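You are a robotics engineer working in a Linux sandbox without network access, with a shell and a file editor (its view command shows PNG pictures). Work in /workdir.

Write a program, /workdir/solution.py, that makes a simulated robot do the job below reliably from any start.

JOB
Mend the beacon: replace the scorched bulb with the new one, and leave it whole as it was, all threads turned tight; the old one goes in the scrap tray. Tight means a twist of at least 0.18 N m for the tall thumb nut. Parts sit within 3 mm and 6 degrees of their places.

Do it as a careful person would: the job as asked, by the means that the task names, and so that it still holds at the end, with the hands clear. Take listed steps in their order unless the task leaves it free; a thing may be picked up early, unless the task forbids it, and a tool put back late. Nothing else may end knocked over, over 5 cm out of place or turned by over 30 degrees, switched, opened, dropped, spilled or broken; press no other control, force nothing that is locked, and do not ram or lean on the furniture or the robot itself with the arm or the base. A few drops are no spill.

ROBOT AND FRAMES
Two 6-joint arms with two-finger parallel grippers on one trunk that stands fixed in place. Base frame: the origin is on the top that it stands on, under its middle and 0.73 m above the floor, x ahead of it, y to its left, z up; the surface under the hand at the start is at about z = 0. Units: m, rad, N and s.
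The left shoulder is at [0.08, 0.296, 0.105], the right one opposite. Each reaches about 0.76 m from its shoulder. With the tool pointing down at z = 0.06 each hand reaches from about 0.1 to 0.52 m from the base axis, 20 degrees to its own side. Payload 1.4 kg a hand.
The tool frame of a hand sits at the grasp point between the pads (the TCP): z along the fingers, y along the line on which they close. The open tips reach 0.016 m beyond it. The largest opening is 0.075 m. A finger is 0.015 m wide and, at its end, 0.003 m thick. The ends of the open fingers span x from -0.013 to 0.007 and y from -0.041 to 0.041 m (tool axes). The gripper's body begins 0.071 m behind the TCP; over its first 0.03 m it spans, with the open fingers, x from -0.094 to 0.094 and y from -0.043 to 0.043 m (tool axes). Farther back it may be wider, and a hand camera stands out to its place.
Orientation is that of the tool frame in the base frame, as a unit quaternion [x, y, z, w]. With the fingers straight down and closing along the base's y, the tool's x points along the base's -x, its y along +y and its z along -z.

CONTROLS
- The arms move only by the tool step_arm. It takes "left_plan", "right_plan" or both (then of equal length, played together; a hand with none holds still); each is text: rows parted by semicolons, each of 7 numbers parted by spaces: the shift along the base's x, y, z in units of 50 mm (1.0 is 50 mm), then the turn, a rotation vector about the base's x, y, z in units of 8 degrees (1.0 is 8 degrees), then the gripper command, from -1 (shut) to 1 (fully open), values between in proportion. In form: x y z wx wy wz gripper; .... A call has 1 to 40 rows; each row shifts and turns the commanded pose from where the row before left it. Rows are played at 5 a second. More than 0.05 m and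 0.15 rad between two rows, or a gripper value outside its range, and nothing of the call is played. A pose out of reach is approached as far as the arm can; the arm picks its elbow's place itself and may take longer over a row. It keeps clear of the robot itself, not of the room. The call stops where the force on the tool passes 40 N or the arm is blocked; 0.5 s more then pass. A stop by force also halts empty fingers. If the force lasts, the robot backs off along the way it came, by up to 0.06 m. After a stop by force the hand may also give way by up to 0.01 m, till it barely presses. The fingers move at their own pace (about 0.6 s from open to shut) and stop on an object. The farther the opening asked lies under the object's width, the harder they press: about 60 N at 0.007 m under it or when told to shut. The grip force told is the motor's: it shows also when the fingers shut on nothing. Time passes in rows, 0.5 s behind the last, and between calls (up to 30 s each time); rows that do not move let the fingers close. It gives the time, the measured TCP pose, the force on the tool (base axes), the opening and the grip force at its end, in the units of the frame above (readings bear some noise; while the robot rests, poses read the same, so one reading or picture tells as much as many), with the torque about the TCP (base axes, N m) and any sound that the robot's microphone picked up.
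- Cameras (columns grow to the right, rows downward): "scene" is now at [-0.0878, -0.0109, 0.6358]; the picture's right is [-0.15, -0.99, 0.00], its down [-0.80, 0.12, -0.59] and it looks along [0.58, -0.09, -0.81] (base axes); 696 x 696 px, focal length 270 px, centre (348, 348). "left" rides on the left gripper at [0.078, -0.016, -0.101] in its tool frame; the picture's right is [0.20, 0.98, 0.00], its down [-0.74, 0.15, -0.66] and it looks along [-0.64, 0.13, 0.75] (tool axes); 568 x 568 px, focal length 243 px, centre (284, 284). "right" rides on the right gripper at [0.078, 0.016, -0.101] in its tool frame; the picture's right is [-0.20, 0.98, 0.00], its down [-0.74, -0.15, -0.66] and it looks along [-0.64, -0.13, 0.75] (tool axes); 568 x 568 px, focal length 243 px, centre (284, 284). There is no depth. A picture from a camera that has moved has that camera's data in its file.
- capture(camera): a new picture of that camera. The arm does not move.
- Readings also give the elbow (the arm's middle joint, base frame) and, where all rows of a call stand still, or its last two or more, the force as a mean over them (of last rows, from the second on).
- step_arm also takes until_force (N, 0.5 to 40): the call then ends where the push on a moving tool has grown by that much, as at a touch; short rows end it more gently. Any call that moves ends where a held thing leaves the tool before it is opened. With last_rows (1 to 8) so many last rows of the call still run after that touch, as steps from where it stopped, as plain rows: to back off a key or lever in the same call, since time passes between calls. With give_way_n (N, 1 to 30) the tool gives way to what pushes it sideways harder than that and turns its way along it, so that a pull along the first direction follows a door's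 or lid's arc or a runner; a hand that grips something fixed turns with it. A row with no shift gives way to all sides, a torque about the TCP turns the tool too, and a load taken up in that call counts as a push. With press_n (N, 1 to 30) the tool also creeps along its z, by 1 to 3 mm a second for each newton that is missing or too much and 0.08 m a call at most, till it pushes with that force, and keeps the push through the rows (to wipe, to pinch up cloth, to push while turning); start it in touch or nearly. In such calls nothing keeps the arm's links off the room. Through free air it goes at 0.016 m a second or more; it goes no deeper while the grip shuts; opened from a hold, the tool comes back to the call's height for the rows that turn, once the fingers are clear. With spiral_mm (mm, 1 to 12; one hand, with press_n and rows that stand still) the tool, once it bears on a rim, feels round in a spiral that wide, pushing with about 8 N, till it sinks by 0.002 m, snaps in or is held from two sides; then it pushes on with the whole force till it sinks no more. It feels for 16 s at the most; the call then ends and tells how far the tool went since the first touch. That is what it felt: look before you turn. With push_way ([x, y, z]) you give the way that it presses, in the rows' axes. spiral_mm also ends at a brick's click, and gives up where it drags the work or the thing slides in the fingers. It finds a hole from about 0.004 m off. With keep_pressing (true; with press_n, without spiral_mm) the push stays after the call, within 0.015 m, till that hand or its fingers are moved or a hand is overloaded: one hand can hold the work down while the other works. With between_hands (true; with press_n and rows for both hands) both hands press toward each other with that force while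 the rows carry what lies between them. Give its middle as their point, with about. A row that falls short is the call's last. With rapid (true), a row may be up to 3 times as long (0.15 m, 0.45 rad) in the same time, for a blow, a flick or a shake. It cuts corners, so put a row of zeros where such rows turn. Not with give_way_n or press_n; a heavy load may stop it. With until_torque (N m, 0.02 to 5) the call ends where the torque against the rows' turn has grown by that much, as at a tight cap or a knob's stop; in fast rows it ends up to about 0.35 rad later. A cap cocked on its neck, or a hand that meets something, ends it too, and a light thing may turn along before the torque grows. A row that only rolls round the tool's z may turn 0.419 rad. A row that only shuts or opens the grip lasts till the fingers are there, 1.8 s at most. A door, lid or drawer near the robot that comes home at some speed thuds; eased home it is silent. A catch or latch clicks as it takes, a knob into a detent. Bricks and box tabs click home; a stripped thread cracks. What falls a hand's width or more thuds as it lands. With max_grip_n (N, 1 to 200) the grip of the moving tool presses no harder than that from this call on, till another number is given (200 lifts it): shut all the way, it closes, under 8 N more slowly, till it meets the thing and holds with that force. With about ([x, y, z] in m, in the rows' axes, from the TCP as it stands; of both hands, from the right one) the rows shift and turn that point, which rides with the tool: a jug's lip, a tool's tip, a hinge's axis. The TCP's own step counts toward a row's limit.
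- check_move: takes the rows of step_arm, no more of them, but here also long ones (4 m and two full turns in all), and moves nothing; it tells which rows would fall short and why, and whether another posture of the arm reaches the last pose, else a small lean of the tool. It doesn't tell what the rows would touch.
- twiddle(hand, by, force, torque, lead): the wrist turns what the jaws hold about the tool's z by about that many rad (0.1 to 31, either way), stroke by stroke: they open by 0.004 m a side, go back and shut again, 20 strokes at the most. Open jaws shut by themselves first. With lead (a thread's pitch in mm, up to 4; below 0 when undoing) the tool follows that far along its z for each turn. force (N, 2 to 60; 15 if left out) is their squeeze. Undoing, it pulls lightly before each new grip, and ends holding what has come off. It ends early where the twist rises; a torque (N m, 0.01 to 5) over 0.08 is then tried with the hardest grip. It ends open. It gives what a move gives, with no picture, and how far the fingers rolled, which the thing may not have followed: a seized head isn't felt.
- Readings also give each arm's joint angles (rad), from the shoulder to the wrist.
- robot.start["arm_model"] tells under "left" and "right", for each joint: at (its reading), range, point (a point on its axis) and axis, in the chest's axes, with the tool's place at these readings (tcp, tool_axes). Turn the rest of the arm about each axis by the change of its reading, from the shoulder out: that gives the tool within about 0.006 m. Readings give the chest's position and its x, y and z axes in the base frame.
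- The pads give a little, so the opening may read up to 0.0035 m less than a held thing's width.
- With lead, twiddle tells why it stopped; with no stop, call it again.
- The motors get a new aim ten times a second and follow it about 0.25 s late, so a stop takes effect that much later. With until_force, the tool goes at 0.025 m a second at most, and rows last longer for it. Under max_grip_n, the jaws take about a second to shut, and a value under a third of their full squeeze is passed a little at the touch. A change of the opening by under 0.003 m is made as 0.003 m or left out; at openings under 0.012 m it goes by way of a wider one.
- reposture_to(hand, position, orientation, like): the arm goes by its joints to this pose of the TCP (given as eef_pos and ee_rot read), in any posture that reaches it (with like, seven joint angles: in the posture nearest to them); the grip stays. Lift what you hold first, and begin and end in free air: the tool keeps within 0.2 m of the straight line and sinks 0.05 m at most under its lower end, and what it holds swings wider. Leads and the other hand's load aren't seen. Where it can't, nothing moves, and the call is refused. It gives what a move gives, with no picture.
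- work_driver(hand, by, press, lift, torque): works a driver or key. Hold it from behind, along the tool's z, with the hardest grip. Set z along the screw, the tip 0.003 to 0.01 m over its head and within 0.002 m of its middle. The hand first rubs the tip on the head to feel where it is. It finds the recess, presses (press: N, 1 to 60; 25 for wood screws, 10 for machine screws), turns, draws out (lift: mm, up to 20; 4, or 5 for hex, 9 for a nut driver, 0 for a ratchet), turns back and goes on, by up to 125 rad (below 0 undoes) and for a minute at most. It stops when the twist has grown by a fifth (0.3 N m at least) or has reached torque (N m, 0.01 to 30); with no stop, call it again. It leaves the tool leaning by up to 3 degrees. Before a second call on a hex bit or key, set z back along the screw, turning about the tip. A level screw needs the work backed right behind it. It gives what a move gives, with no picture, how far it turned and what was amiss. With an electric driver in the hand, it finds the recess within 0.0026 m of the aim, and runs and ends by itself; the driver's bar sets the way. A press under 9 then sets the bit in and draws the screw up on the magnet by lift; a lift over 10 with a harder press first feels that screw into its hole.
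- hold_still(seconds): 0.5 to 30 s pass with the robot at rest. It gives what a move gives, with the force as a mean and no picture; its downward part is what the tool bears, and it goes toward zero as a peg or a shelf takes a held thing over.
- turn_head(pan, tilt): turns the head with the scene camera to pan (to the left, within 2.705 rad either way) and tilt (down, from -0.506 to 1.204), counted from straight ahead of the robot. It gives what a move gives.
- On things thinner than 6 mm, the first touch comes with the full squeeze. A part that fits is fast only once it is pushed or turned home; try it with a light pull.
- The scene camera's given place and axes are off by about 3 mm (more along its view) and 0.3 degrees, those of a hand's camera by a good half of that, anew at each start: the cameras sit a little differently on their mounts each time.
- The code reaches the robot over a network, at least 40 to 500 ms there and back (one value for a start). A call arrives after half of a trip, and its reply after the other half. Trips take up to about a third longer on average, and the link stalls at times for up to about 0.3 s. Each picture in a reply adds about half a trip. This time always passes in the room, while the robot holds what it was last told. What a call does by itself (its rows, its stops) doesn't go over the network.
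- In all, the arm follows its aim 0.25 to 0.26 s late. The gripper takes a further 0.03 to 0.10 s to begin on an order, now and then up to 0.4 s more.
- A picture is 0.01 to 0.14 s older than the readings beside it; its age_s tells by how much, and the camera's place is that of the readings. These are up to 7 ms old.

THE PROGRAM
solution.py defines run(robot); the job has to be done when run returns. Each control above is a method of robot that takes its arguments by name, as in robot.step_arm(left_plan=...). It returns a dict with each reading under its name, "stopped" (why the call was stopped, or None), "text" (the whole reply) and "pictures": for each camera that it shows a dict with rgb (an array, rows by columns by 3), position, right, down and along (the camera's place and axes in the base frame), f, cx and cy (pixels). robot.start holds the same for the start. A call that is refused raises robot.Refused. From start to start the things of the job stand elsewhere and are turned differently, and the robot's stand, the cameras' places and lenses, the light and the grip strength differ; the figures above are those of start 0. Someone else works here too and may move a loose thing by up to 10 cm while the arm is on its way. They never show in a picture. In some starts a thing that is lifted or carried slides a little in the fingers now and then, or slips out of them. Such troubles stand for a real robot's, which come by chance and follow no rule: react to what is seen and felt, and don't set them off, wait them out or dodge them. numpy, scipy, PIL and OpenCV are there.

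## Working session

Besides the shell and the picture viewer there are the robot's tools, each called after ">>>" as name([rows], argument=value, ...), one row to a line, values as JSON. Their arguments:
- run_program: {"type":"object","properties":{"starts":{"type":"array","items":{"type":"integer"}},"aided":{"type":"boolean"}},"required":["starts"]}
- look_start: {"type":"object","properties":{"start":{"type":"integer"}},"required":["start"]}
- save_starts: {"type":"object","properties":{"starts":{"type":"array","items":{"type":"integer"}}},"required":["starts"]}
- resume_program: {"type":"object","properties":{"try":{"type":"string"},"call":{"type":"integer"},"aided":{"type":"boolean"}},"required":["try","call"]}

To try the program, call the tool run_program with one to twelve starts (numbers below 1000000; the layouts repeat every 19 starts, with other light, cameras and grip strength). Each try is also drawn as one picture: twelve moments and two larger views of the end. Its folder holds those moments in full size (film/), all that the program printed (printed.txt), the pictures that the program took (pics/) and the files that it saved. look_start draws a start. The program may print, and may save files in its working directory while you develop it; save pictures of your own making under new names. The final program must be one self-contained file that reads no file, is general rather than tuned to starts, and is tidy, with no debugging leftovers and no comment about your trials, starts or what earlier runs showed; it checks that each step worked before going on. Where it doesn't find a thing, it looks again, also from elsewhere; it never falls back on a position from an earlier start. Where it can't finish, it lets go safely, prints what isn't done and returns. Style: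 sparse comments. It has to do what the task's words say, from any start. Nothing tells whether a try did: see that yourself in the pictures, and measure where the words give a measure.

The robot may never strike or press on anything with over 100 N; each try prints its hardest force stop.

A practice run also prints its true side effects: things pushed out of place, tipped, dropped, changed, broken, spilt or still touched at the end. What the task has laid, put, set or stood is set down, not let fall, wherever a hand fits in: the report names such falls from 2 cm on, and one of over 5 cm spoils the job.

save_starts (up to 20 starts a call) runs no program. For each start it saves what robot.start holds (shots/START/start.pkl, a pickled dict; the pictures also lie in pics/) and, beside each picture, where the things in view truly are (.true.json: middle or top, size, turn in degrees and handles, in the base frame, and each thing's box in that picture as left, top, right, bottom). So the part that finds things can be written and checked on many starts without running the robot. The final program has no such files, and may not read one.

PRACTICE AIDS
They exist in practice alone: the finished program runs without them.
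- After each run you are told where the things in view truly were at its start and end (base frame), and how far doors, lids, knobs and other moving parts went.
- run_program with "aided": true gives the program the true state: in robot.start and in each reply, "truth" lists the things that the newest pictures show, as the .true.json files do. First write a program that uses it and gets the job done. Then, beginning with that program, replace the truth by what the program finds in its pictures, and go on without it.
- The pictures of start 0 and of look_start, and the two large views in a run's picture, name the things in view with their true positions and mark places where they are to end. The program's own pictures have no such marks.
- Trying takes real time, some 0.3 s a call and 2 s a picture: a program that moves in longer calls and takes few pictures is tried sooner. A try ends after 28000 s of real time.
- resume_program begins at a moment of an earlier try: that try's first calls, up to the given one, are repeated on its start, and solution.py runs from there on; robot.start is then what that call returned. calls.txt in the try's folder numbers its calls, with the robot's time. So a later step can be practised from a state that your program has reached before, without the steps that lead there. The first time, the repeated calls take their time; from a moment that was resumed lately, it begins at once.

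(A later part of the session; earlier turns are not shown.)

```bash
cd /workdir && cat src/e_rig.py src/f_room.py
```

```text
ROW_UNITS = np.r_[[0.05] * 3, [np.radians(8)] * 3]
STIFFNESS = np.array([80.0, 80.0, 80.0, 10.0, 10.0, 10.0])
SHAKE = np.radians([0.5, 0.7, 0.8, -0.7, 0.5, 0.6])
FADE = np.repeat(np.linspace(1, 0, 7) * (-1) ** np.arange(7), 2)


class Rig:
    """The robot, moved and read in true poses. A row is (commanded joints, opening)."""

    def __init__(self, robot):
        self.robot, self.now, self.heard = robot, dict(robot.start), ''
        self.cal = Calibration(robot.start)
        self.chain = self.cal.chain
        self.aim = {h: self.q(h) for h in HANDS}
        self.opening = {h: FULL for h in HANDS}
        self.lead = {h: np.zeros(6) for h in HANDS}
        self.nudge = {h: np.zeros(6) for h in HANDS}

    def call(self, name, **args):
        reply = getattr(self.robot, name)(**args)
        self.now.update(reply)
        self.heard += ' '.join(line for line in reply['text'].split('\n') if line.startswith('heard'))
        return reply

    def reading(self, hand):
        return pose(self.now[hand + '_eef_pos'], Rotation.from_quat(self.now[hand + '_ee_rot']).as_matrix())

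    def q(self, hand):
        told = np.array(self.now[hand + '_joint angles'])[[0, 1, 3, 4, 5, 6]]
        q = self.chain[hand].solve(self.reading(hand), told)
        return q if np.abs(q - told).max() < 0.03 else told

    def tool(self, hand, q=None):
        return shifted(self.cal.tool(hand, self.q(hand) if q is None else q), self.nudge[hand])

    def joints(self, hand, T):
        q = self.cal.joints(hand, shifted(T, -self.nudge[hand]), self.aim[hand])
        if self.chain[hand].margin(q).min() < 0:
            raise Setback('the %s hand cannot reach that far' % hand)
        return q

    def width(self, hand):
        return self.now[hand + '_gripper_width']

    def twist(self, hand):
        return self.now[hand + '_ft_torque'][2]

    def look(self, name):
        view = View(self.call('capture', camera=name)['pictures'][name], name)
        if name == 'scene':
            view.T = self.cal.camera(view)
        else:
            view.q, view.T = self.q(name), self.tool(name) @ self.cal.mount(name)
            view.shut_out(moved(fingers(self.width(name)), inv(self.cal.mount(name))))
        return view

    def script(self, hand, rows):
        T = self.chain[hand].forward(np.array([self.aim[hand]] + [q for q, _ in rows]))[0]
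        numbers = np.c_[gap(T[:-1], T[1:]) / ROW_UNITS, np.clip([2 * w / FULL - 1 for _, w in rows], -1, 1)]
        return {hand + '_plan': ';'.join(' '.join('%.4f' % v for v in row) for row in numbers)}

    def play(self, hand, rows, may_stop=False, **options):
        for i in range(0, len(rows), 40):
            batch = rows[i:i + 40]
            reply = self.call('step_arm', **self.script(hand, batch), **options)
            self.aim[hand], self.opening[hand] = batch[-1]
            if reply['stopped']:
                self.aim[hand] = self.q(hand)
                if may_stop:
                    return True
                raise Setback('the %s hand was stopped: %s' % (hand, reply['stopped']))
        return False

    def allowed(self, hand, qs):
        """Whether the robot would go through these postures without shying from itself."""
        return 'fall short' not in self.call('check_move', **self.script(hand, [(q, self.opening[hand]) for q in qs]))['text']

    def anchor(self, hand):
        """Make the robot's command the pose that it reads now, so that the rows start from a known place."""
        T, q = self.reading(hand), self.q(hand)
        try:
            self.call('reposture_to', hand=hand, position=T[:3, 3].tolist(),
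                      orientation=Rotation.from_matrix(T[:3, :3]).as_quat().tolist(),
                      like=list(self.now[hand + '_joint angles']))
        except self.robot.Refused:
            return
        self.aim[hand], self.lead[hand] = q, np.zeros(6)

    def rows(self, hand, qs, pace=0.03, swing=0.135, start=None, opening=None):
        """Cut a way through joint readings into rows."""
        chain, way = self.chain[hand], []
        q0 = self.aim[hand] if start is None else start
        for q1 in np.array(qs) + self.lead[hand]:
            T = chain.forward(np.linspace(q0, q1, 9))[0]
            d = 8 * gap(T[:-1], T[1:])
            n = 1 + int(max(norm(d[:, :3], axis=1).max() / pace, norm(d[:, 3:], axis=1).max() / swing))
            way += list(np.linspace(q0, q1, n + 1)[1:])
            q0 = q1
        return [(q, self.opening[hand] if opening is None else opening) for q in way]

    def line(self, hand, T):
        start = self.tool(hand, self.aim[hand] - self.lead[hand])
        d = gap(start, T)
        n = 1 + int(max(norm(d[:3]) / 0.02, norm(d[3:]) / 0.13))
        return self.joints(hand, shifted(start, np.outer(np.arange(1, n + 1) / n, d)))

    def glide(self, hand, T, pace=0.02):
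        rows = self.rows(hand, self.line(hand, T), pace)
        self.play(hand, rows + rows[-1:])

    def pushing(self, hand, q, force):
        """The command that makes the soft joints push down at q with that force."""
        return q - self.chain[hand].forward(q)[1][2] * force / STIFFNESS

    def creep(self, hand, T, force=0.0, pace=0.003):
        """Go slowly to T, shaking the joints out of their friction; returns how far above T the tool stays."""
        qs = self.line(hand, T)
        rows = self.rows(hand, list(qs[:-1]) + [self.pushing(hand, qs[-1], force)], pace)
        rows += rows[-1:] * 5
        size = np.minimum(1, np.arange(len(rows))[::-1] / 2)
        self.play(hand, [(q + (-1) ** i * size[i] * SHAKE, w) for i, (q, w) in enumerate(rows)])
        return self.tool(hand)[2, 3] - T[2, 3]

    def settle(self, hand, T, within=0.0005, tries=3):
        """Come to rest exactly at T by a fading shake, leading the joints by what they still lack."""
        for gain in (1, 0.6, 0.6, 0.6)[:tries]:
            qs = self.line(hand, T)
            rows = self.rows(hand, qs, 0.01)
            self.play(hand, rows + [(rows[-1][0] + a * SHAKE, rows[-1][1]) for a in FADE])
            miss = gap(self.tool(hand), T)
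            if norm(miss[:2]) < within and abs(miss[2]) < 2.4 * within and norm(miss[3:]) < 20 * within:
                break
            self.lead[hand] = np.clip(self.lead[hand] + gain * (qs[-1] - self.q(hand)), -0.035, 0.035)

    def jaws(self, hand, opening, force=200):
        self.play(hand, [(self.aim[hand], opening)] * 2, max_grip_n=force)
        return self.width(hand)

    def relax(self, hand):
        self.play(hand, self.rows(hand, [self.q(hand)], 0.005))


# ---------------------------------------------------------------- keeping clear

FINGER = [(0.0162, 0.005, -0.0073, 0.0026), (0.002, 0.0054, -0.018, 0.0048), (-0.012, 0.006, -0.029, 0.007),
          (-0.021, 0.006, -0.04, 0.011), (-0.03, 0.006, -0.05, 0.0145), (-0.039, 0.006, -0.06, 0.018),
          (-0.049, 0.006, -0.085, 0.023), (-0.056, 0.006, -0.1, 0.028)]
POLE = [Lump(0.052, 0, 0.042), Lump(0.034, 0, 0.075), Lump(0.026, 0, 0.6).at(about('y', -0.2))]


def hand_dots(hand, opening, load=()):
    """Balls (x, y, z, radius) in the tool frame that stand for the hand and what it holds."""
    dots = [(near + (far - near) * u, side * (opening / 2 + thick * v), z, 0)
            for z, near, far, thick in FINGER for side in (-1, 1)
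            for u, v in ((0, 1), (1, 0.3), (0, 0), (0.5, 0.65))[:2 if z > 0 else 4]]
    dots += [(x, y, z, 0.008) for x in np.linspace(-0.092, 0.003, 5) for y in (-0.038, 0, 0.038) for z in (-0.068, -0.1)]
    dots += [(*carry(MOUNT[hand], (0, 0, -0.009)), 0.022), (0.04, 0, -0.125, 0.018)]
    dots += [(-0.044, 0, z, 0.04) for z in (-0.125, -0.16)]
    return np.array(dots + [(*p, 0.002) for lump in load for p in lump.dots()])


def link_dots(points):
    return np.stack([points[..., a, :] * (1 - t) + points[..., b, :] * t
                     for a, b, ts in ((1, 2, (0.4, 0.7, 1)), (2, 3, (0.25, 0.5, 0.75, 1)), (4, 4, (0,))) for t in ts], -2)


class Room:
    """What stands where, and ways for the arms between it."""

    def __init__(self, rig):
        self.rig, self.cal = rig, rig.cal
        self.parts = make_parts()
        self.tray = self.leaflet = None
        self.bounds, self.shunned = [], []
        self.home = {h: np.r_[rig.q(h)[0], -0.5, 1.7, 1.45, 1.57, 0] for h in HANDS}

    def fence(self):
        """Keep the work to a strip round the beacon that is no wider than the arms' own places."""
        B = self.cal.beacon()
        own = np.vstack([carry(inv(B) @ self.cal.tool(h, self.home[h]), hand_dots(h, FULL)[:, :3]) for h in HANDS])
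        self.bounds = [Lump(0, -1, 1, 2, 1, y=1.34).at(B)]
        for side in (-1, 1):
            self.bounds += [Lump(0, -1, 1, 1, 2, x=side * (1 + max(0.4, (side * own[:, 0]).max() + 0.045))).at(B),
                            Lump(0, -1, 0.07, 1, 2, x=side * 1.34).at(B)]

    def seat(self, part):
        return self.cal.beacon() @ part.seat

    def furniture(self):
        lumps = [b.at(self.cal.beacon()) for b in BASE_BULK] + POLE
        for T, bulk in ((self.tray, TRAY_BULK), (self.leaflet, LEAFLET_BULK)):
            lumps += [b.at(T) for b in bulk if T is not None]
        for chain in self.rig.chain.values():
            x, y = chain.foot
            lumps += [Lump(0.06, 0, 0.12, x=x, y=y), Lump(0, 0, 0.006, 0.037, 0.102, x, y)]
        return lumps

    def lying_about(self, but=None):
        return [p for p in self.parts if p is not but and p.place not in ('hand', 'lost')]

    def lumps(self, hand, but=None):
        other = HANDS[hand == 'left']
        T, _, points = self.rig.chain[other].forward(self.home[other])
        idle = np.vstack([link_dots(points), carry(T, [(-0.044, 0, -0.09), (-0.02, 0, -0.02), (0.05, 0, -0.1)])])
        return (self.furniture() + self.bounds + [b.at(p.pose) for p in self.lying_about(but) for b in p.bulk]
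                + [Lump(0.065, z - 0.06, z + 0.06, x=x, y=y) for x, y, z in idle])

    def clearance(self, hand, q, dots, lumps):
        """How far the arm keeps from everything, up to 0.05 m, at each of the joint readings q."""
        T, _, points = self.rig.chain[hand].forward(q + self.cal.bend(hand, q))
        P, links, r = carry(T, dots[:, :3]), link_dots(points), dots[:, 3]
        upper = points[:, 2, None] - points[:, 1, None]
        arm = P - points[:, 1, None]
        t = np.clip((arm * upper).sum(-1) / (upper * upper).sum(-1), 0, 1)
        free = np.minimum((norm(arm - t[..., None] * upper, axis=-1) - 0.045 - r).min(1), 0.05)
        free = np.minimum(free, 2.5 * (P[..., 2] - r - 0.001).min(1))
        middle = carry(T, [(-0.01, 0, -0.06)])[:, 0]
        size = (norm(dots[:, :3] - (-0.01, 0, -0.06), axis=1) + r).max()
        for lump in lumps:
            k = np.flatnonzero((lump.distance(middle) - size < free) & (free > -0.01))
            if len(k):
                free[k] = np.minimum(free[k], (lump.distance(P[k]) - r).min(1))
            if lump.half[2] > 0.1 and lump.half[:2].max() < 0.5:
                free = np.minimum(free, lump.distance(links).min(1) - 0.045)
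        return free

    def cost(self, hand, stages, dots, lumps, least=0.002, wanted=0.02):
        """Awkwardness of each of many moves through the tool poses in stages; infinite where it cannot be made."""
        chain, cost = self.rig.chain[hand], np.zeros(len(stages[0]))
        k, q = np.arange(len(cost)), None
        for T in stages:
            q = self.cal.joints(hand, T[k], q)
            margin = chain.margin(q)
            for h, S in self.shunned:
                if h == hand:
                    d = gap(S, T[k])
                    margin[(norm(d[:, :3], axis=1) < 0.03) & (norm(d[:, 3:], axis=1) < 0.25)] = -1
            ok = margin > 0.05
            k, q, margin = k[ok], q[ok], margin[ok]
            if not len(k):
                break
            free = self.clearance(hand, q, dots, lumps)
            cost[k] = np.maximum(cost[k], 3 * np.maximum(1 - free / wanted, 0) ** 2 + np.maximum(1 - margin / 0.3, 0) ** 2
                                 + 0.5 * np.maximum(1 - q[:, 2] / 0.9, 0))
            k, q = k[free > least], q[free > least]
            if not len(k):
                break
        return np.where(np.isin(np.arange(len(cost)), k), cost, np.inf)

    def route(self, hand, q0, q1, dots, lumps, wanted=0.022):
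        """Postures on a short, clear way from q0 to q1."""
        chain, rng = self.rig.chain[hand], np.random.default_rng(0)
        rear = -np.eye(6)[1]

        def eased(q):
            tucked = np.r_[q[0], self.home[hand][1:5], q[5]]
            return [q + k * rear for k in (0, 0.1, 0.22, 0.4)] + [q + k * (tucked - q) for k in (0.35, 0.7, 1)]

        ways = [[a, b] for a in eased(q0) for b in eased(q1)] + [[q] for q in eased((q0 + q1) / 2)]
        for size in np.linspace(0.1, 0.6, 250):
            ways.append([q0 + t * (q1 - q0) + size * (rear / 2 + rng.normal(size=6) * (0.5, 0.5, 0.5, 0.7, 0.5, 1))
                         for t in (0.15, 0.85)])
        ways = [np.array([q0] + way + [q1]) for way in ways if chain.margin(np.array(way)).min() > 0.03] + [np.array([q0, q1])]
        lengths = [np.abs(np.diff(way, axis=0) * (1, 1, 1, 0.6, 0.6, 0.4)).max(1) for way in ways]
        ends = self.clearance(hand, np.array([q0, q1]), dots, lumps)
        best = -np.inf, None
        for i in np.argsort([d.sum() for d in lengths]):
            way, stops = ways[i], np.r_[0, np.cumsum(lengths[i] + 1e-9)]
            s = np.linspace(0, stops[-1], 3 + int(stops[-1] / 0.035))
            q = np.array([np.interp(s, stops, joint) for joint in way.T]).T
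            need = np.minimum(wanted, np.minimum(ends[0] + 0.04 * s, ends[1] + 0.04 * s[::-1]))
            spare = (self.clearance(hand, q, dots, lumps) - need).min()
            if spare > best[0]:
                best = spare, way[1:][(lengths[i] > 1e-6) | (np.arange(len(way) - 1) == len(way) - 2)]
            if spare > -0.002:
                break
        if best[0] < -0.01:
            raise Setback('no clear way for the %s hand' % hand)
        return best[1]
```

```bash
cd /workdir && cat src/g_eyes.py src/h_plan.py
```

```text
# ---------------------------------------------------------------- finding things

class Eyes:
    """Finds the things in the pictures and keeps the room up to date."""

    def __init__(self, room):
        self.room, self.rig, self.cal = room, room.rig, room.cal

    def beacon_shape(self, but=None):
        return BASE + [s for p in self.room.parts if p.place == 'seat' and p is not but
                       for s in moved(p.shape, inv(self.cal.beacon()) @ p.pose, p.untouched)]

    def loose_solids(self, but=None):
        room = self.room
        solids = [s for p in room.parts if p is not but and p.place not in ('seat', 'lost') for s in moved(p.shape, p.pose)]
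        return solids + (moved(LEAFLET, room.leaflet) if room.leaflet is not None else [])

    def screens(self, part):
        """What may hide the part; its own seat does not count."""
        near = part.place in ('seat', 'perch', 'hand')
        shape = self.beacon_shape(part)
        return self.loose_solids(part) + moved(shape[len(BASE):] if near else shape, self.cal.beacon())

    def look(self, name, busy=None, learn_mount=False):
        """A picture, placed by the beacon where that shows; busy is a part whose place is in doubt."""
        room, view = self.room, self.rig.look(name)
        self.latest = view
        if learn_mount:
            self.cal.see_fingers(view, self.rig.width(name))
        for p in room.parts:
            if p.place == 'hand':
                p.pose = self.rig.tool(p.hand) @ inv(p.grip)
        others = self.loose_solids() + (moved(busy.shape, busy.pose) if busy and busy.place == 'seat' else [])
        before = self.cal.beacon()
        view.placed = self.cal.see_beacon(view, self.beacon_shape(busy), others).ok
        for p in room.parts:
            if p.place in ('seat', 'perch'):
                p.pose = self.cal.beacon() @ inv(before) @ p.pose
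        if view.placed and name != 'scene':
            self.rig.nudge[name] = gap(self.cal.tool(name, view.q), view.T @ inv(self.cal.mount(name)))
        return view

    def robot_mask(self, view):
        mask = view.blind.copy()
        for hand in HANDS:
            T, _, points = self.rig.chain[hand].forward(self.rig.q(hand))
            balls = [(p, 0.06) for p in link_dots(points)] + [(p, 0.03) for p in carry(T, hand_dots(hand, FULL)[::3, :3])]
            for p, r in balls if hand != view.name else []:
                depth = carry(inv(view.T), p)[2]
                if depth > r:
                    cv2.circle(mask, tuple(view.pixel(p).astype(int).tolist()), int(view.f * r / depth), 1, -1)
        return mask

    def in_reach(self, P):
        return (P[..., 0] > 0.02) & (np.min([norm(P[..., :2] - c.foot, axis=-1) for c in self.rig.chain.values()], 0) < 0.56)

    def on_table(self, view, shape, T, shift=0.004, turn=0.05, others=()):
        return Fit([view], shape, T, spread(shift, shift, 0.001, 0.004, 0.004, turn), others)

    def find_beacon(self, view):
        parts = self.room.parts[:-1]
        rough = BASE[:1] + [s for p in parts[:2] + parts[3:4] for s in moved(p.shape[:1], p.seat)]
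        found = [(0, None)]
        for uv in peaks(view.F[..., 2] - np.median(view.F[..., 2]), 3, 16, 0.2):
            p = view.ground(uv, 0.06)
            if self.in_reach(p):
                yaws = heading(p) + np.linspace(-np.pi, 0, 24, endpoint=False)
                found += hunt(view, rough, [flat(*p[:2], yaw) for yaw in yaws], 0.015, blur=1.3)[:1]
        support, T = max(found, key=lambda f: f[0])
        if support < 0.3:
            return False
        self.cal.x[:3] = *T[:2, 3], heading(T[:, 0])
        for p in parts:
            p.pose = self.room.seat(p)
        placed = self.cal.see_beacon(view, self.beacon_shape()).ok
        for p in parts:
            p.pose = self.room.seat(p)
        return placed

    def find_tray(self, view):
        yellow = view.F[..., 1] - view.F[..., 2]
        found = [(0, None)]
        for uv in peaks(np.clip(yellow - np.median(yellow), 0, 0.8), 8, 4, 0.3):
            p = view.ground(uv, 0.015)
            if self.in_reach(p):
                found += hunt(view, TRAY, [flat(*p[:2], yaw) for yaw in np.arange(24) * np.pi / 24], 0.03)[:1]
        support, T = max(found, key=lambda f: f[0])
        if support > 0.55:
            T = self.on_table(view, TRAY, T).T
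            self.room.tray = flat(*T[:2, 3], heading(T[:, 0]))
        return support > 0.55

    def refind_tray(self, view):
        others = self.loose_solids() + moved(self.beacon_shape(), self.cal.beacon())
        turned = self.room.tray @ about('z', np.linspace(-0.2, 0.2, 7))
        fit = self.on_table(view, TRAY, hunt(view, TRAY, turned, 0.02, others, 1.5)[0][1], others=others)
        if fit.share > 0.6:
            self.room.tray = flat(*fit.T[:2, 3], heading(fit.T[:, 0]))
        return fit.share > 0.6

    def find_leaflet(self, view):
        view.blind = self.robot_mask(view)
        guesses = [self.cal.beacon() @ flat(0, 0.2, yaw) for yaw in np.radians(np.arange(-33, 34, 3))]
        support, T = hunt(view, LEAFLET, guesses, 0.24, blur=2.0)[0]
        if support > 0.25:
            T = self.on_table(view, LEAFLET, T, 0.006, 0.03).T
            self.room.leaflet = flat(*T[:2, 3], heading(T[:, 0]))
        return support > 0.25

    def floor(self, p):
        room = self.room
        if BASE_BULK[0].at(self.cal.beacon()).distance(np.r_[p[:2], 0.01]) < 0:
            return 0.028
        return TRAY_FLOOR if room.tray is not None and TRAY_BULK[0].at(room.tray).distance(np.r_[p[:2], 0.002]) < 0 else 0.0

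    def classify(self, part):
        """Name the place of a part from its pose."""
        off = inv(self.room.seat(part)) @ part.pose
        if norm(off[:2, 3]) < 0.012 and off[2, 3] > -0.008 and lean(off) < 0.6:
            part.place = 'perch'
        else:
            part.place = 'tray' if self.floor(part.centre()) == TRAY_FLOOR else 'table'

    def sightings(self, part, view):
        """Likely poses of a part, from the patches of a view that nothing known accounts for."""
        room = self.room
        scale = view.f / min(norm(view.ground(view.c * (1, 0.7)) - view.T[:3, 3]), 0.8)
        table = cv2.medianBlur(np.ascontiguousarray(view.rgb), min(2 * int(0.055 * scale) + 1, 151)) + 12.0
        odd = np.log((cv2.GaussianBlur(view.rgb.astype(np.float32), (0, 0), 1.0) + 12) / table)
        odd = np.dstack([odd.mean(2), odd[..., 0] - odd[..., 2], odd[..., 0] - odd[..., 1]])
        odd = np.clip(strength(KINDS.index(part.shape[0].kind), odd), 0, 0.4)
        mask = self.robot_mask(view)
        for lump in room.furniture() + [b.at(p.pose) for p in room.lying_about(part) for b in p.bulk]:
            Pc = carry(inv(view.T), lump.dots())
            if (Pc[:, 2] > 0.02).sum() > 3:
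                cover(mask, view.flatten(Pc[Pc[:, 2] > 0.02]), 3)
        ground = view.ground(np.dstack(np.meshgrid(*map(np.arange, mask.shape[::-1]))), 0.01)
        mask |= ~self.in_reach(ground) | (np.min([b.distance(ground) for b in room.bounds], 0) < 0)
        odd, found = odd * (mask == 0), []
        for uv in peaks(odd, 0.006 * scale, 6, 0.03):
            rests = part.rests(view.ground(uv, 0.012)[:2], np.pi / 8)
            support, T = hunt(view, part.shape, rests, 0.006 + 0.6 * part.radius)[0]
            patch = np.zeros_like(mask)
            cover(patch, view.pixel(carry(T, part.shape[0].V)), 0)
            found.append((support * min(1, odd[patch > 0].sum() / (0.12 * patch.sum() + 1)), T))
        return sorted(found, key=lambda f: -f[0])

    def lying_doubt(self, part, T, shift, tilt):
        S = doubt(T, pose(part.centre(T)), np.diag([shift, shift, 0.0008 + 0.02 * tilt, tilt, tilt, 0.08]))
        return self.unturned(part, S)

    @staticmethod
    def unturned(part, S):
        if part.turned:
            S[5], S[:, 5], S[5, 5] = 0, 0, 1e-8
        return S

    def recognise(self, part, view, guesses, span):
        """The best fit among guessed poses that may be off by span."""
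        others = self.screens(part)
        fits = [Fit([view], part.shape, T, self.lying_doubt(part, T, 0.002, 0.03), others, reaches=(3, 2, 2))
                for _, T in hunt(view, part.shape, guesses, span, others)[:4]]
        return max(fits, key=lambda f: f.merit)

    def refind(self, part, view):
        """Measure a part that ought to be where it was left; False if it is not about there."""
        T = part.pose
        near = Fit([view], part.shape, T, self.lying_doubt(part, T, 0.0015, 0.01), self.screens(part))
        floor = self.floor(part.centre())
        wide = self.recognise(part, view, [T] + list(part.rests(part.centre()[:2], floor=floor)), 0.03)
        fit = wide if wide.merit > 1.25 * max(near.merit, 0) + 4 else near
        self.last = near, wide, fit
        if fit.share < SEEN:
            return False
        part.pose = fit.T
        return True

    def in_hand(self, part, view):
        """Measure how the part sits between the fingers; returns how far it has slid."""
        tool = view.T @ inv(self.cal.mount(view.name))
        T, others = tool @ inv(part.grip), self.screens(part)
        pinch = pose(carry(T, part.pinched(part.grip)[0]), tool[:3, :3])

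        def fitted(T, k):
            S = doubt(T, pinch, np.diag([0.0008 * k, 0.0004, 0.0008 * k, 0.008, 0.02 * k, 0.015]))
            return Fit([view], part.shape, T, self.unturned(part, S), others, reaches=(3, 2, 2))

        near = fitted(T, 1)
        swung = [pinch @ about('y', a) @ inv(pinch) @ T for a in np.radians(np.arange(-40, 41, 4))]
        wide = max((fitted(G, 2) for _, G in hunt(view, part.shape, swung, 0.014, others, plane=tool[:3, ::2].T[:2])[:3]),
                   key=lambda f: f.merit)
        fit = wide if wide.merit > 1.2 * max(near.merit, 0) + 4 else near
        self.last = near, wide, fit
        if fit.share > SEEN:
            part.grip, part.pose = inv(fit.T) @ tool, fit.T
        d = gap(T, part.pose)
        return norm(d[:3]) + 0.02 * norm(d[3:]) if fit.share > SEEN else 0.0

    def seated(self, part, view, height=0.0):
        """Measure a part that ought to sit on its seat: its pose relative to that, or None if it does not show."""
        T = raised(self.room.seat(part) @ about('z', heading((inv(self.room.seat(part)) @ part.pose)[:, 0])), height)
        S = self.unturned(part, spread(0.0007, 0.0007, 0.002, 0.02, 0.02, 0.015))
        fits = [Fit([view], part.shape, raised(T, dz), S, self.screens(part), reaches=(3, 2, 2))
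                for dz in np.arange(0, part.mouth + 0.003 - height, 0.0025)]
        fit = max(fits, key=lambda f: f.merit * (1.15 if f is fits[0] else 1))
        self.last = fits[0], fit, fit
        return inv(T) @ fit.T if fit.share > SEEN else None


# ---------------------------------------------------------------- choosing hands, grips and places

RISE = 0.045
TOP_TILTS = np.array([0, 0.12, -0.12, 0.25, -0.25, 0.4])
SIDE_TILTS = np.radians([54, 58, 62, 68, 78, 90, 102, 115, 130, 146, 152, 165, 180, -165, -115, -102, -90, -78, -65])
STANDING_TILT = np.radians(58)


class Planner:
    """Goals: 'seat', 'tray', and on the table 'stand', 'lie' (ready to be stood up) and 'between' (for both hands)."""

    def __init__(self, room):
        self.room, self.cal, self.chain = room, room.cal, room.rig.chain

    @staticmethod
    def opening(part, grip):
        return min(FULL, part.pinched(grip)[1] + 0.014)

    @staticmethod
    def rise(part, at_seat):
        return max(part.clear + 0.012, 0.026) if at_seat else RISE

    def reach_cost(self, hand, part, tools, opening, rise):
        stages = [raised(tools, dz) for dz in (0, rise / 3, rise)]
        return self.room.cost(hand, stages, hand_dots(hand, opening), self.room.lumps(hand, part))

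    def grips(self, part):
        """Tool poses in the part's frame that come from above, with their kinds and costs."""
        down = heading(-part.pose[2, :3])
        if part.upright():
            kind, yaw = grid(np.arange(len(TOP_TILTS)), np.arange(36) * np.pi / 18)
            grips, cost = part.held_at(yaw, part.tilt + TOP_TILTS[kind]), 1.2 * np.abs(TOP_TILTS[kind])
            cost = cost + 0.02 * np.abs(wrap(yaw - part.taken_from))
        else:
            kind, yaw = grid(np.arange(len(SIDE_TILTS)), down + np.arange(24) * np.pi / 12)
            grips, cost = part.held_at(yaw, SIDE_TILTS[kind]), np.zeros(len(kind))
            if part.width < 0.03 and part.turned:
                tilt, side, skew, aside = grid(np.arange(-0.7, 0.71, 0.14), (-1, 1), (0, -0.17, 0.17), (0.002, 0.006))
                grips = np.vstack([grips, part.held_by_ends(down, tilt, side, skew, aside)])
                kind, cost = np.r_[kind, -np.ones(len(tilt), int)], np.r_[cost, 1.5 + 2 * np.abs(skew) + 80 * aside]
        tools = part.pose @ grips
        ok = (tools[:, 2, 2] < -0.65) & (np.abs(tools[:, 2, 1]) < 0.3)
        cost = cost + 2 * np.abs(tools[:, 2, 1])
        return grips[ok], (kind if part.turned else np.arange(len(kind)))[ok], cost[ok]

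    def taking(self, part, goal):
        """The best (hand, grip) with which the part can be both taken and brought to the goal, or None."""
        grips, kinds, costs = self.grips(part)
        options, known, best = [], {}, (np.inf, None)
        for hand in HANDS:
            cost = costs.copy()
            for opening in {self.opening(part, g) for g in grips}:
                k = np.array([self.opening(part, g) == opening for g in grips])
                cost[k] += self.reach_cost(hand, part, part.pose @ grips[k], opening,
                                           self.rise(part, part.place in ('seat', 'perch')))
            options += [(cost[i], hand, i) for i in np.flatnonzero(np.isfinite(cost))]
        for cost, hand, i in sorted(options):
            if cost > best[0] or (best[1] and len(known) > 7):
                break
            if (hand, kinds[i]) not in known:
                known[hand, kinds[i]] = self.placing(hand, part, part.squeezed(grips[i]), goal)[0]
            if cost + known[hand, kinds[i]] < best[0]:
                best = cost + known[hand, kinds[i]], (hand, grips[i])
        return best[1]

    def placing(self, hand, part, grip, goal):
        """The best (cost, pose of the part) at the goal for this grip."""
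        opening = self.opening(part, grip)
        if goal == 'seat':
            yaws = np.arange(0, 2 * np.pi, np.pi / 18 if part.turned else np.pi)
            poses = self.room.seat(part) @ about('z', yaws)
            cost = self.reach_cost(hand, part, poses @ grip, opening, self.rise(part, True)) + 0.05 * np.abs(wrap(yaws))
            if part.threaded:
                cost += self.reach_cost(hand, part, poses @ about('z', -0.8) @ grip, opening, 0.006)
            return cost.min(), poses[cost.argmin()]
        tilts = np.radians(np.arange(-36, 61, 4))
        wanted = {'lie': [np.pi / 2], 'tray': part.leans[:2], 'rest': part.leans}.get(goal, [0])
        off = np.abs(lean(facing(0, tilts) @ inv(grip))[:, None] - wanted).min(1)
        tilt_cost = 5 * off + 0.3 * np.abs(tilts)
        few = [i for i in np.argsort(tilt_cost) if off[i] < (0.4 if goal == 'lie' else 0.23)][:4]
        spots, spot_cost = self.spots(hand, part, goal)
        others = self.room.lumps(hand, part)
        bulk = np.vstack([b.dots() for b in part.bulk])
        best = np.inf, None
        for first in range(0, len(spots) if few else 0, 10):
            s, t, turn = grid(np.arange(first, min(first + 10, len(spots))), few, np.linspace(-1.8, 1.8, 9))
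            R = facing(heading(spots[s] - self.chain[hand].foot) + turn, tilts[t]) @ inv(grip)
            poses = part.laid(pose(R=R[:, :3, :3]), spots[s], TRAY_FLOOR if goal == 'tray' else 0.0)
            cost = spot_cost[s] + tilt_cost[t] + 0.05 * np.abs(turn)
            cost += self.reach_cost(hand, part, poses @ grip, opening, RISE)
            k = np.flatnonzero(np.isfinite(cost))
            if goal != 'tray' and len(k):
                room_left = np.min([b.distance(carry(poses[k], bulk)).min(1) for b in others], 0)
                cost[k] += np.where(room_left > 0.018, 2 * np.maximum(1 - room_left / 0.05, 0) ** 2, np.inf)
            if goal == 'lie' and len(k):
                tools = poses[k] @ part.held_at(heading(-poses[k, 2, :3]), STANDING_TILT)
                cost[k] += np.min([self.reach_cost(h, part, tools, part.width + 0.014, RISE) for h in HANDS], 0)
            if cost.min() < best[0]:
                best = cost.min(), poses[cost.argmin()]
            if best[1] is not None and (best[0] < 1.5 or first >= 20):
                break
        return best

    def spots(self, hand, part, goal):
        """Free places for a part, the handiest first, with their costs."""
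        room = self.room
        if goal == 'tray':
            xy = np.transpose(grid((0, -0.02, 0.02), (0, -0.008, 0.008), 0))
            return carry(room.tray, xy)[:, :2], 15 * norm(xy, axis=1)
        P = np.transpose(grid(np.arange(0.1, 0.5, 0.02), np.arange(-0.44, 0.45, 0.02), 0.005))
        free = np.min([b.distance(P) for b in room.lumps(hand, part)], 0) - min(part.radius, 0.04)
        out = np.array([norm(P[:, :2] - self.chain[h].foot, axis=1) for h in (HANDS if goal == 'between' else [hand])])
        ideal = 0.29 if part.upright() else 0.33
        cost = (3 * np.maximum(1 - free / 0.06, 0) ** 2 + 1.5 * norm(P[:, :2] - self.cal.beacon()[:2, 3], axis=1)
                + 40 * ((out - ideal) ** 2).max(0))
        k = np.flatnonzero((free > 0.02) & (out.min(0) > 0.17) & (out.max(0) < 0.43))
        chosen = []
        for i in k[np.argsort(cost[k])]:
            if all(norm(P[i] - P[j]) > 0.025 for j in chosen) and len(chosen) < 60:
                chosen.append(i)
        return P[chosen, :2], cost[chosen]

    def sweep(self, nut):
        """The hand, tilt and widest range of headings for turning a nut."""
        best = 0, None
        for hand, tilt in [(h, t) for t in (0, 0.12, 0.25) for h in HANDS]:
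            yaws = heading(nut.pose[:2, 3] - self.chain[hand].foot) + np.arange(-2.1, 2.1, 0.04)
            tools = pose(self.room.seat(nut)[:3, 3]) @ nut.held_at(yaws, tilt)
            cost = self.room.cost(hand, [tools, raised(tools, 0.012), raised(tools, 0.03)],
                                  hand_dots(hand, nut.width + 0.012), self.room.lumps(hand, nut), least=0.006, wanted=0.012)
            for run in np.split(np.arange(len(yaws)), np.flatnonzero(np.isinf(cost))):
                run = run[np.isfinite(cost[run])]
                while len(run) > 66:
                    run = run[1:] if cost[run[0]] > cost[run[-1]] else run[:-1]
                worth = len(run) / (1 + cost[run].mean() + 6 * tilt) if len(run) > 10 else 0
                if worth > best[0]:
                    best = worth, (hand, tilt, yaws[run[0]], yaws[run[-1]])
        return best[1]

    def vantage(self, hand, point, away, turn, tilt, clear=0.02):
        """(cost, tool pose) for a look at a point, as near as may be to the given distance, turn and tilt."""
        d, a, t = grid((0, 0.03, -0.025, 0.06, 0.1), np.arange(-1.8, 1.81, 0.3), (0, 0.15, 0.3, 0.5, 0.7))
        R = facing(heading(point[:2] - self.chain[hand].foot) + a, t)
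        tools = shifted(R, point - (away + d)[:, None] * R[:, :3, 2])
        cost = self.room.cost(hand, [tools], hand_dots(hand, FULL), self.room.lumps(hand), clear, 1.3 * clear)
        cost += 15 * np.abs(d) + np.abs(a - turn) + 1.5 * np.abs(t - tilt)
        return cost.min(), tools[cost.argmin()]
```

```bash
cd /workdir && cat src/i_job.py src/z_run.py
```

```text
# ---------------------------------------------------------------- the job

PECKS = [(0, 0), (0, 0)] + [(r * np.cos(a), r * np.sin(a)) for r, start in ((0.0012, 0), (0.0022, 0.6))
                            for a in start + np.arange(5) * 0.8 * np.pi]
TURN = 2 * np.pi
TIGHT = 0.38


class Job:
    def __init__(self, robot):
        self.rig = Rig(robot)
        self.room = Room(self.rig)
        self.eyes, self.plan, self.cal = Eyes(self.room), Planner(self.room), self.rig.cal
        *self.nuts, self.guard, self.lens, self.diffuser, self.old, self.new = self.room.parts
        self.new.place = 'lost'
        self.active, self.calibrated, self.views = None, set(), []

    # ---- moving about

    def held(self):
        return next((p for p in self.room.parts if p.place == 'hand'), None)

    def travel(self, hand, T=None, clear=0.022):
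        """Go to a tool pose, or home, while the other arm waits at home."""
        rig, part = self.rig, self.held()
        if self.active not in (None, hand):
            self.travel(self.active)
        self.active, rig.lead[hand] = hand, np.zeros(6)
        if T is None or norm(gap(rig.tool(hand), T) * (1, 1, 1, 0.1, 0.1, 0.1)) > 0.06:
            rig.nudge[hand] = np.zeros(6)
        goal = self.room.home[hand] if T is None else self.cal.joints(hand, shifted(T, -rig.nudge[hand]))
        if rig.chain[hand].margin(goal) < 0:
            raise Setback('the %s hand cannot reach that far' % hand)
        dots = hand_dots(hand, rig.width(hand), [b.at(inv(part.grip)) for b in part.bulk] if part else ())
        for _ in range(2):
            way = self.room.route(hand, rig.q(hand), goal, dots, self.room.lumps(hand), clear)
            rows = rig.rows(hand, way)
            rig.play(hand, rows + rows[-1:])
            miss = gap(rig.reading(hand), rig.chain[hand].forward(goal)[0])
            if norm(miss[:3]) < 0.009 and norm(miss[3:]) < 0.04:
                break
            rig.anchor(hand)
        else:
            if norm(miss[:3]) > 0.02 or norm(miss[3:]) > 0.09:
                self.room.shunned += [(hand, T)] if T is not None else []
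                raise Setback('the %s hand fell short' % hand)
        if T is None:
            self.active = None

    def stow(self):
        if self.active:
            self.travel(self.active)

    def permit(self, hand, *poses):
        """Make sure that the robot will go to these tool poses."""
        if not self.rig.allowed(hand, [self.rig.joints(hand, T) for T in poses]):
            self.room.shunned += [(hand, T) for T in poses]
            raise Setback('the %s arm would come too near the robot' % hand)

    def back_off(self):
        """After a setback: keep hold of what is still held, else open, and rise."""
        rig, hand, part = self.rig, self.active, self.held()
        if hand is None:
            return
        if part and abs(rig.width(hand) + 0.001 - part.pinched(part.grip)[1]) > 0.008:
            part.place = 'lost'
        if not self.held():
            rig.relax(hand)
            rig.jaws(hand, min(FULL, max(rig.opening[hand], rig.width(hand) + 0.01)))
        T = rig.tool(hand)
        high = [dz for dz in (0.065, 0.05, 0.035, 0.02, 0.01) if T[2, 3] + dz < 0.15
                and rig.chain[hand].margin(self.cal.joints(hand, raised(T, dz))) > 0.02]
        if high:
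            rig.glide(hand, raised(T, high[0]), 0.008)
        rig.anchor(hand)

    def persist(self, step, what, tries=10):
        """Repeat a step until it says that it is done."""
        for _ in range(tries):
            try:
                if step():
                    return
            except (Setback, self.rig.robot.Refused) as setback:
                print('%s: %s' % (what, setback))
                try:
                    self.back_off()
                except (Setback, self.rig.robot.Refused):
                    self.rig.anchor(self.active)
        raise Trouble('could not ' + what)

    # ---- looking

    def survey(self):
        rig, eyes, room = self.rig, self.eyes, self.room
        for hand in HANDS:
            rig.anchor(hand)
            rig.play(hand, rig.rows(hand, [room.home[hand]]))
        wanted = [eyes.find_beacon, eyes.find_tray, eyes.find_leaflet]
        for pan, tilt in [(None, None), (0, 1.0), (0.5, 1.0), (-0.5, 1.0), (0, 0.7)]:
            if pan is not None:
                rig.call('turn_head', pan=pan, tilt=tilt)
            view = rig.look('scene')
            while wanted and wanted[0](view):
                wanted.pop(0)
            if not wanted:
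                room.fence()
                self.views = [view]
                return
        raise Trouble('could not find the beacon, the tray and the leaflet')

    def calibrate(self, hand):
        """Learn an arm's errors from some looks at the beacon."""
        rig, good = self.rig, 0
        centre = carry(self.cal.beacon(), 0.04 * UP)
        if hand in self.calibrated:
            return
        rig.jaws(hand, FULL)
        for away, turn, tilt in [(0.17, 0, 0.5), (0.13, -0.9, 0.15), (0.12, 0.9, 0.15), (0.11, 0, 0.7),
                                 (0.14, 0.5, 0.3), (0.14, -0.5, 0.3), (0.2, 0, 0.7)]:
            clear = 0.02 if good > 1 else 0.032
            cost, T = self.plan.vantage(hand, centre, away, turn, tilt, clear)
            if np.isinf(cost):
                continue
            self.travel(hand, T, clear + 0.005)
            view = self.eyes.look(hand, learn_mount=good < 2)
            good += view.placed
            self.views.append(view)
            if good > 3:
                self.calibrated.add(hand)
                return
        raise Setback('the %s camera does not make out the beacon' % hand)

    def peer(self, point, turn=0.0, away=0.085):
        """A close picture of a point, from the hand that is best placed."""
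        options = {h: self.plan.vantage(h, point, away, turn, 0.15) for h in HANDS}
        hand = min(HANDS, key=lambda h: options[h][0] - 0.5 * (h == self.active) - 0.3 * (h in self.calibrated))
        if np.isinf(options[hand][0]):
            return None
        self.calibrate(hand)
        self.travel(hand, options[hand][1])
        return self.eyes.look(hand)

    def confirm(self, part, T):
        """Look closely at where a lost part seems to be, from two sides."""
        eyes, p = self.eyes, part.centre(T)
        for turn in (0.5, -0.6):
            view = self.peer(p, turn)
            if view is None:
                return False
            guesses = list(part.rests(p[:2], floor=eyes.floor(p)))
            fit = eyes.recognise(part, view, guesses + ([] if turn > 0 else [T]), 0.022 if turn > 0 else 0.008)
            if fit.share < SEEN or fit.merit < 8:
                return False
            T, p = fit.T, part.centre(fit.T)
        part.pose = T
        self.eyes.classify(part)
        return True

    def search(self, part):
        """Find a part anywhere within reach: from the head first, then with the hands."""
        B, tried = self.cal.beacon(), []
        sweeps = [carry(B, (x, y, 0)) for x, y in ((0, -0.08), (0.16, 0), (-0.16, 0), (0, 0.1), (0.1, -0.16), (-0.1, -0.16))]
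        for point in [None] * 2 + sweeps:
            if point is not None:
                self.views = [v for v in [self.peer(point, away=0.17)] if v]
            elif not self.views:
                self.stow()
                self.views = [self.eyes.look('scene')]
            found = sorted((f for v in self.views for f in self.eyes.sightings(part, v)), key=lambda f: -f[0])
            self.views = []
            for support, T in found[:3]:
                if support > 0.25 and all(norm(part.centre(T) - p) > 0.02 for p in tried):
                    if self.confirm(part, T):
                        return
                    tried.append(part.centre(T))
        raise Setback('the %s is not to be seen' % part.name)

    # ---- taking and putting down

    def approach(self, hand, part, grip, opening, rise):
        """Bring the open fingers round a part."""
        rig = self.rig
        self.calibrate(hand)
        self.travel(hand, raised(part.pose @ grip, rise))
        rig.jaws(hand, opening)
        view, before = self.eyes.look(hand, part), part.pose
        if part.place != 'seat':
            if not self.eyes.refind(part, view):
                part.place, self.views = 'lost', [view]
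                raise Setback('the %s is no longer there' % part.name)
            self.eyes.classify(part)
            change = inv(before) @ part.pose
            if norm(part.centre() - part.centre(before)) > 0.006 or lean(change) > 0.2:
                raise Setback('the %s has moved' % part.name)
            if part.turned:
                part.pose = part.pose @ about('z', -heading(change[:, 0]))
        T = part.pose @ grip
        self.permit(hand, T)
        rig.creep(hand, raised(T, rise))
        rig.creep(hand, T, pace=0.005)
        if rig.tool(hand)[2, 3] > T[2, 3] + 0.005:
            raise Setback('the fingers met something at the %s' % part.name)

    def grasp(self, hand, part, grip):
        rig = self.rig
        width = rig.jaws(hand, 0.0, part.force)
        if not -0.005 < width - part.pinched(grip)[1] < 0.003:
            part.place = 'seat' if part.place == 'seat' else 'lost'
            raise Setback('the grip on the %s reads %.4f m' % (part.name, width))
        part.grip, part.hand = part.squeezed(inv(part.pose) @ rig.tool(hand)), hand
        part.taken_from = heading(grip[:3, 2] - grip[:3, 0])

    def lift(self, hand, part):
        rig, T = self.rig, self.rig.tool(hand)
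        was, part.place, part.untouched = part.place, 'hand', False
        top = raised(T, self.plan.rise(part, was in ('seat', 'perch')))
        if was not in ('seat', 'perch'):
            return rig.glide(hand, top, 0.01)
        rig.creep(hand, top, pace=0.004)
        for pull in (8, 16):
            if rig.tool(hand)[2, 3] < top[2, 3] - 0.008:
                rig.creep(hand, top, -pull)
        if rig.tool(hand)[2, 3] < top[2, 3] - 0.008:
            part.place = 'seat'
            raise Setback('the %s does not come off' % part.name)

    def take(self, part, goals):
        """Pick a part up for the first of the goals that can be reached; returns that goal."""
        for goal in goals:
            choice = self.plan.taking(part, goal)
            if choice:
                hand, grip = choice
                self.approach(hand, part, grip, self.plan.opening(part, grip),
                              self.plan.rise(part, part.place in ('seat', 'perch')))
                self.grasp(hand, part, grip)
                self.lift(hand, part)
                return goal
        part.place = part.place if part.place == 'seat' else 'lost'
        raise Setback('no hand can take the %s' % part.name)

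    def feel(self, part):
        """Check by width and by sight how a part sits in the hand; returns how far it has slid."""
        if abs(self.rig.width(part.hand) + 0.001 - part.pinched(part.grip)[1]) > 0.008:
            raise Setback('the %s has slipped out' % part.name)
        return self.eyes.in_hand(part, self.eyes.look(part.hand))

    def bear(self, part, goal):
        """Carry a part to above its goal, minding that it may slide; returns the goal pose."""
        for _ in range(3):
            cost, G = self.plan.placing(part.hand, part, part.grip, goal)
            if np.isinf(cost):
                break
            self.travel(part.hand, raised(G @ part.grip, self.plan.rise(part, goal == 'seat')))
            if self.feel(part) < 0.003:
                self.permit(part.hand, G @ part.grip)
                return G
        raise Setback('no good way to put down the %s' % part.name)

    def release(self, part, place, T, rise):
        rig, hand = self.rig, part.hand
        rig.relax(hand)
        part.place, part.pose = place, T
        rig.jaws(hand, self.plan.opening(part, part.grip))
        rig.glide(hand, raised(rig.tool(hand), rise), 0.01)
        return self.eyes.look(hand, part)

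    def set_down(self, part, goal):
        rig, hand = self.rig, part.hand
        G = self.bear(part, goal)
        floor = TRAY_FLOOR if goal == 'tray' else 0.0
        if goal == 'tray':
            before = self.room.tray
            if not self.eyes.refind_tray(self.eyes.latest) or norm(gap(before, self.room.tray)[:3]) > 0.012:
                self.eyes.find_tray(self.eyes.look('scene'))
                raise Setback('the tray has moved')
        G = part.laid(pose(R=G[:3, :3]), part.centre(G)[:2], floor)
        rig.glide(hand, raised(G @ part.grip, 0.012), 0.012)
        if rig.creep(hand, G @ part.grip, 2.5) > 0.008:
            raise Setback('something is under the %s' % part.name)
        view = self.release(part, 'table', part.settled(rig.tool(hand) @ inv(part.grip), floor), RISE)
        if not self.eyes.refind(part, view):
            part.place, self.views = 'lost', [view]
            raise Setback('the %s did not stay where it was put' % part.name)
        self.eyes.classify(part)

    def fit_on(self, part):
        """Lower a part onto its seat, trying round about while it meets the rim."""
        rig, hand = self.rig, part.hand
        G = inv(self.cal.beacon()) @ self.bear(part, 'seat')
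        stop = THREAD if part.threaded else 0.0

        def tool(height, aside=(0, 0)):
            return shifted(self.cal.beacon() @ G, (*aside, height)) @ part.grip

        if part.clear > part.mouth + 0.005:
            rig.settle(hand, tool(part.clear + 0.005), 0.0008, 2)
            rig.creep(hand, tool(part.mouth + 0.004), pace=0.005)
        for aside in PECKS:
            for _ in range(3):
                rig.settle(hand, tool(part.mouth + 0.004, aside))
                self.feel(part)
                if norm(gap(rig.tool(hand), tool(part.mouth + 0.004, aside))[:2]) < 0.0006:
                    break
            rig.creep(hand, tool(max(stop, part.mouth - 0.006), aside), 2, 0.002)
            if rig.tool(hand)[2, 3] < tool(part.mouth - 0.003)[2, 3]:
                rig.creep(hand, tool(stop, aside), 4, 0.002)
                self.feel(part)
                if rig.tool(hand)[2, 3] < tool(stop + 0.0027)[2, 3]:
                    break
            rig.creep(hand, tool(part.mouth + 0.004, aside))
        else:
            rig.creep(hand, tool(part.clear + 0.012), pace=0.005)
            raise Setback('the %s does not go onto its seat' % part.name)
        if part is self.new:
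            self.push_home(part)
        if part.threaded:
            self.start_thread(part)
        view = self.release(part, 'seat', raised(self.cal.beacon() @ G, stop), min(RISE, self.plan.rise(part, True)))
        off = self.eyes.seated(part, view, stop)
        if off is not None and (off[2, 3] > 0.0035 or lean(off) > 0.12):
            part.place, part.pose = 'perch', part.pose @ off
            raise Setback('the %s sits too high' % part.name)

    def push_home(self, bulb):
        rig, hand = self.rig, bulb.hand
        q, rig.heard = rig.q(hand), ''
        for force in (10, 14, 17, 20, 23, 26, 29, 32):
            rows = rig.rows(hand, [rig.pushing(hand, q, force)], 0.004)
            if rig.play(hand, rows + rows[-1:], may_stop=True) or 'snap' in rig.heard:
                break
        rig.play(hand, rig.rows(hand, [q], 0.005))
        if 'snap' not in rig.heard:
            raise Setback('the bulb did not snap in')

    def bring(self, part, goal):
        """Get a part to stand on the 'table', or into the 'tray', or onto its 'seat'."""
        def step():
            if part.place == 'lost':
                self.search(part)
            if part.place == goal and (goal != 'table' or part.upright() or part is not self.new):
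                return True
            if part.place == 'hand':
                can_stand = np.isfinite(self.plan.placing(part.hand, part, part.grip, 'stand')[0])
                return self.set_down(part, 'stand' if can_stand else 'rest')
            if part.threaded and part.place == 'seat':
                self.unscrew(part)
                return self.set_down(part, 'stand')
            if goal == 'tray':
                goals = ['tray', 'between', 'lie']
            elif part.upright():
                goals = ['seat', 'between'] if goal == 'seat' else ['stand']
            else:
                goals = ['stand', 'lie']
            reached = self.take(part, goals)
            return self.fit_on(part) if reached == 'seat' else self.set_down(part, reached)

        self.persist(step, 'bring the %s to the %s' % (part.name, goal), 14)

    # ---- the nuts

    def round_nut(self, nut, tilt, yaws, height):
        return raised(pose(self.room.seat(nut)[:3, 3]) @ nut.held_at(yaws, tilt), height)

    def height(self, nut):
        return nut.pose[2, 3] - nut.seat[2, 3]

    def wind(self, nut, angle):
        nut.pose = raised(self.room.seat(nut), np.clip(self.height(nut) + angle / TURN * PITCH, 0, THREAD))
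        nut.untouched = False

    def reach_nut(self, nut, undo):
        choice = self.plan.sweep(nut)
        if not choice:
            raise Setback('no hand has room to turn the nut')
        hand, tilt, low, high = choice
        start, end = (low, high) if undo else (high, low)
        self.approach(hand, nut, inv(nut.pose) @ self.round_nut(nut, tilt, start, self.height(nut)), nut.width + 0.012, 0.03)
        self.permit(hand, *self.round_nut(nut, tilt, np.linspace(start, end, 6), self.height(nut)))
        return hand, tilt, start, end

    def arc(self, hand, nut, tilt, a, b, opening, start=None, swing=0.28):
        yaws = np.linspace(a, b, 2 + int(abs(b - a) / swing / 0.95))[1:]
        qs = self.rig.joints(hand, self.round_nut(nut, tilt, yaws, self.height(nut)))
        rows = self.rig.rows(hand, qs, swing=swing, start=start, opening=opening)
        return rows + rows[-1:]

    def strokes(self, nut, sweep, angle, bite):
        """Turn a nut by about that angle in whole strokes; begins open at the sweep's start, ends shut at its end."""
        rig, (hand, tilt, start, end) = self.rig, sweep
        wide, shut, rows = nut.width + 0.012, nut.width - bite, [(rig.aim[hand], nut.width + 0.012)]
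        for k in range(max(1, int(round(angle / abs(end - start))))):
            if k:
                rows += [(rows[-1][0], wide)] + self.arc(hand, nut, tilt, end, start, wide, rows[-1][0])
            self.wind(nut, end - start)
            rows += [(rows[-1][0], shut)] + self.arc(hand, nut, tilt, start, end, shut, rows[-1][0])
        rig.play(hand, rows[1:], rapid=True, max_grip_n=200)
        if abs(rig.width(hand) - nut.width) > 0.004:
            raise Setback('the fingers missed the nut')

    def return_stroke(self, nut, sweep):
        rig, (hand, tilt, start, end) = self.rig, sweep
        wide = nut.width + 0.012
        rig.play(hand, [(rig.aim[hand], wide)] + self.arc(hand, nut, tilt, end, start, wide), rapid=True)

    def unscrew(self, nut):
        """Undo a nut until a light pull brings it off; ends with it in the hand."""
        rig, sweep = self.rig, self.reach_nut(nut, True)
        hand = sweep[0]
        for angle in [(THREAD - self.height(nut)) / PITCH * TURN + 1.5] + [2.5] * 12:
            self.strokes(nut, sweep, angle, 0.005)
            aim, T = rig.aim[hand], rig.tool(hand)
            rig.glide(hand, raised(T, 0.01), 0.004)
            if rig.tool(hand)[2, 3] > T[2, 3] + 0.004:
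                nut.pose = raised(self.room.seat(nut), THREAD)
                nut.grip, nut.hand, nut.place = nut.squeezed(inv(nut.pose) @ T), hand, 'hand'
                rig.jaws(hand, 0.0, nut.force)
                return rig.glide(hand, raised(T, 0.026), 0.008)
            rig.play(hand, [(aim, rig.opening[hand])] * 2)
            self.return_stroke(nut, sweep)
        raise Setback('the nut does not come off')

    def start_thread(self, nut):
        rig, hand = self.rig, nut.hand
        axis = pose(self.room.seat(nut)[:3, 3])
        qs = rig.joints(hand, axis @ about('z', np.linspace(0, -0.8, 8)[1:]) @ inv(axis) @ rig.tool(hand))
        rig.play(hand, rig.rows(hand, [rig.pushing(hand, q, 2) for q in qs]))

    def tighten(self, nut):
        """Run a nut down with a light grip, then turn it firmly until the twist is there."""
        rig, sweep = self.rig, self.reach_nut(nut, False)
        hand, tilt, start, end = sweep
        free = self.height(nut) / PITCH * TURN - 2 * (start - end)
        if free > 0:
            self.strokes(nut, sweep, free, 0.003)
            self.return_stroke(nut, sweep)
        for _ in range(int(4 * TURN / (start - end))):
            rig.jaws(hand, nut.width - 0.007)
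            yaw = start
            while yaw > end + 0.05 and abs(rig.twist(hand)) < TIGHT:
                to = end if abs(rig.twist(hand)) < 0.17 and yaw == start else max(end, yaw - 0.12)
                if rig.play(hand, self.arc(hand, nut, tilt, yaw, to, rig.opening[hand], swing=0.13), True,
                            **({'until_torque': 0.2} if yaw - to > 0.13 else {})):
                    to = min(start - 0.01, start + wrap(heading(np.cross(rig.tool(hand)[:3, 1], UP)) - start))
                self.wind(nut, to - yaw)
                yaw = to
            nut.twist = abs(rig.twist(hand))
            rig.relax(hand)
            if nut.twist >= TIGHT:
                break
            self.return_stroke(nut, (hand, tilt, start, yaw))
        rig.jaws(hand, nut.width + 0.012)
        rig.glide(hand, raised(rig.tool(hand), 0.03), 0.01)
        off = self.eyes.seated(nut, self.eyes.look(hand, nut))
        return nut.twist >= TIGHT and (off is None or off[2, 3] < 0.003)

    def fasten(self, nut):
        def step():
            self.bring(nut, 'seat')
            if self.tighten(nut):
                nut.pose = self.room.seat(nut)
                return True
            print('the nut is not down tight; taking it off to start again')
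            self.bring(nut, 'table')

        self.persist(step, 'tighten the nut', 4)

    # ---- the whole

    def steps(self):
        covers = [self.guard, self.lens, self.diffuser]
        yield 'find the things', self.survey
        yield 'stand the new bulb up', lambda: self.bring(self.new, 'table')
        for part in self.nuts + covers:
            yield 'take off the ' + part.name, lambda part=part: self.bring(part, 'table')
        yield 'put the scorched bulb in the tray', lambda: self.bring(self.old, 'tray')
        for part in [self.new] + covers[::-1]:
            yield 'fit the ' + part.name, lambda part=part: self.bring(part, 'seat')
        for nut in self.nuts[::-1]:
            yield 'fit and tighten a thumb nut', lambda nut=nut: self.fasten(nut)
        yield 'withdraw the hands', lambda: self.persist(lambda: not self.stow(), 'withdraw the hands', 3)

    def give_up(self):
        def step():
            if self.held():
                self.set_down(self.held(), 'rest')
            self.stow()
            return True

        try:
            self.persist(step, 'let go', 3)
        except Trouble as trouble:
            print(trouble)


def run(robot):
    job = Job(robot)
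    steps = list(job.steps())
    for i, (name, step) in enumerate(steps):
        try:
            step()
        except (Trouble, Setback, robot.Refused) as trouble:
            job.give_up()
            print('Stopped: %s. Not done: %s.' % (trouble, ', '.join(name for name, _ in steps[i:])))
            return
    print('The beacon is mended.')
```

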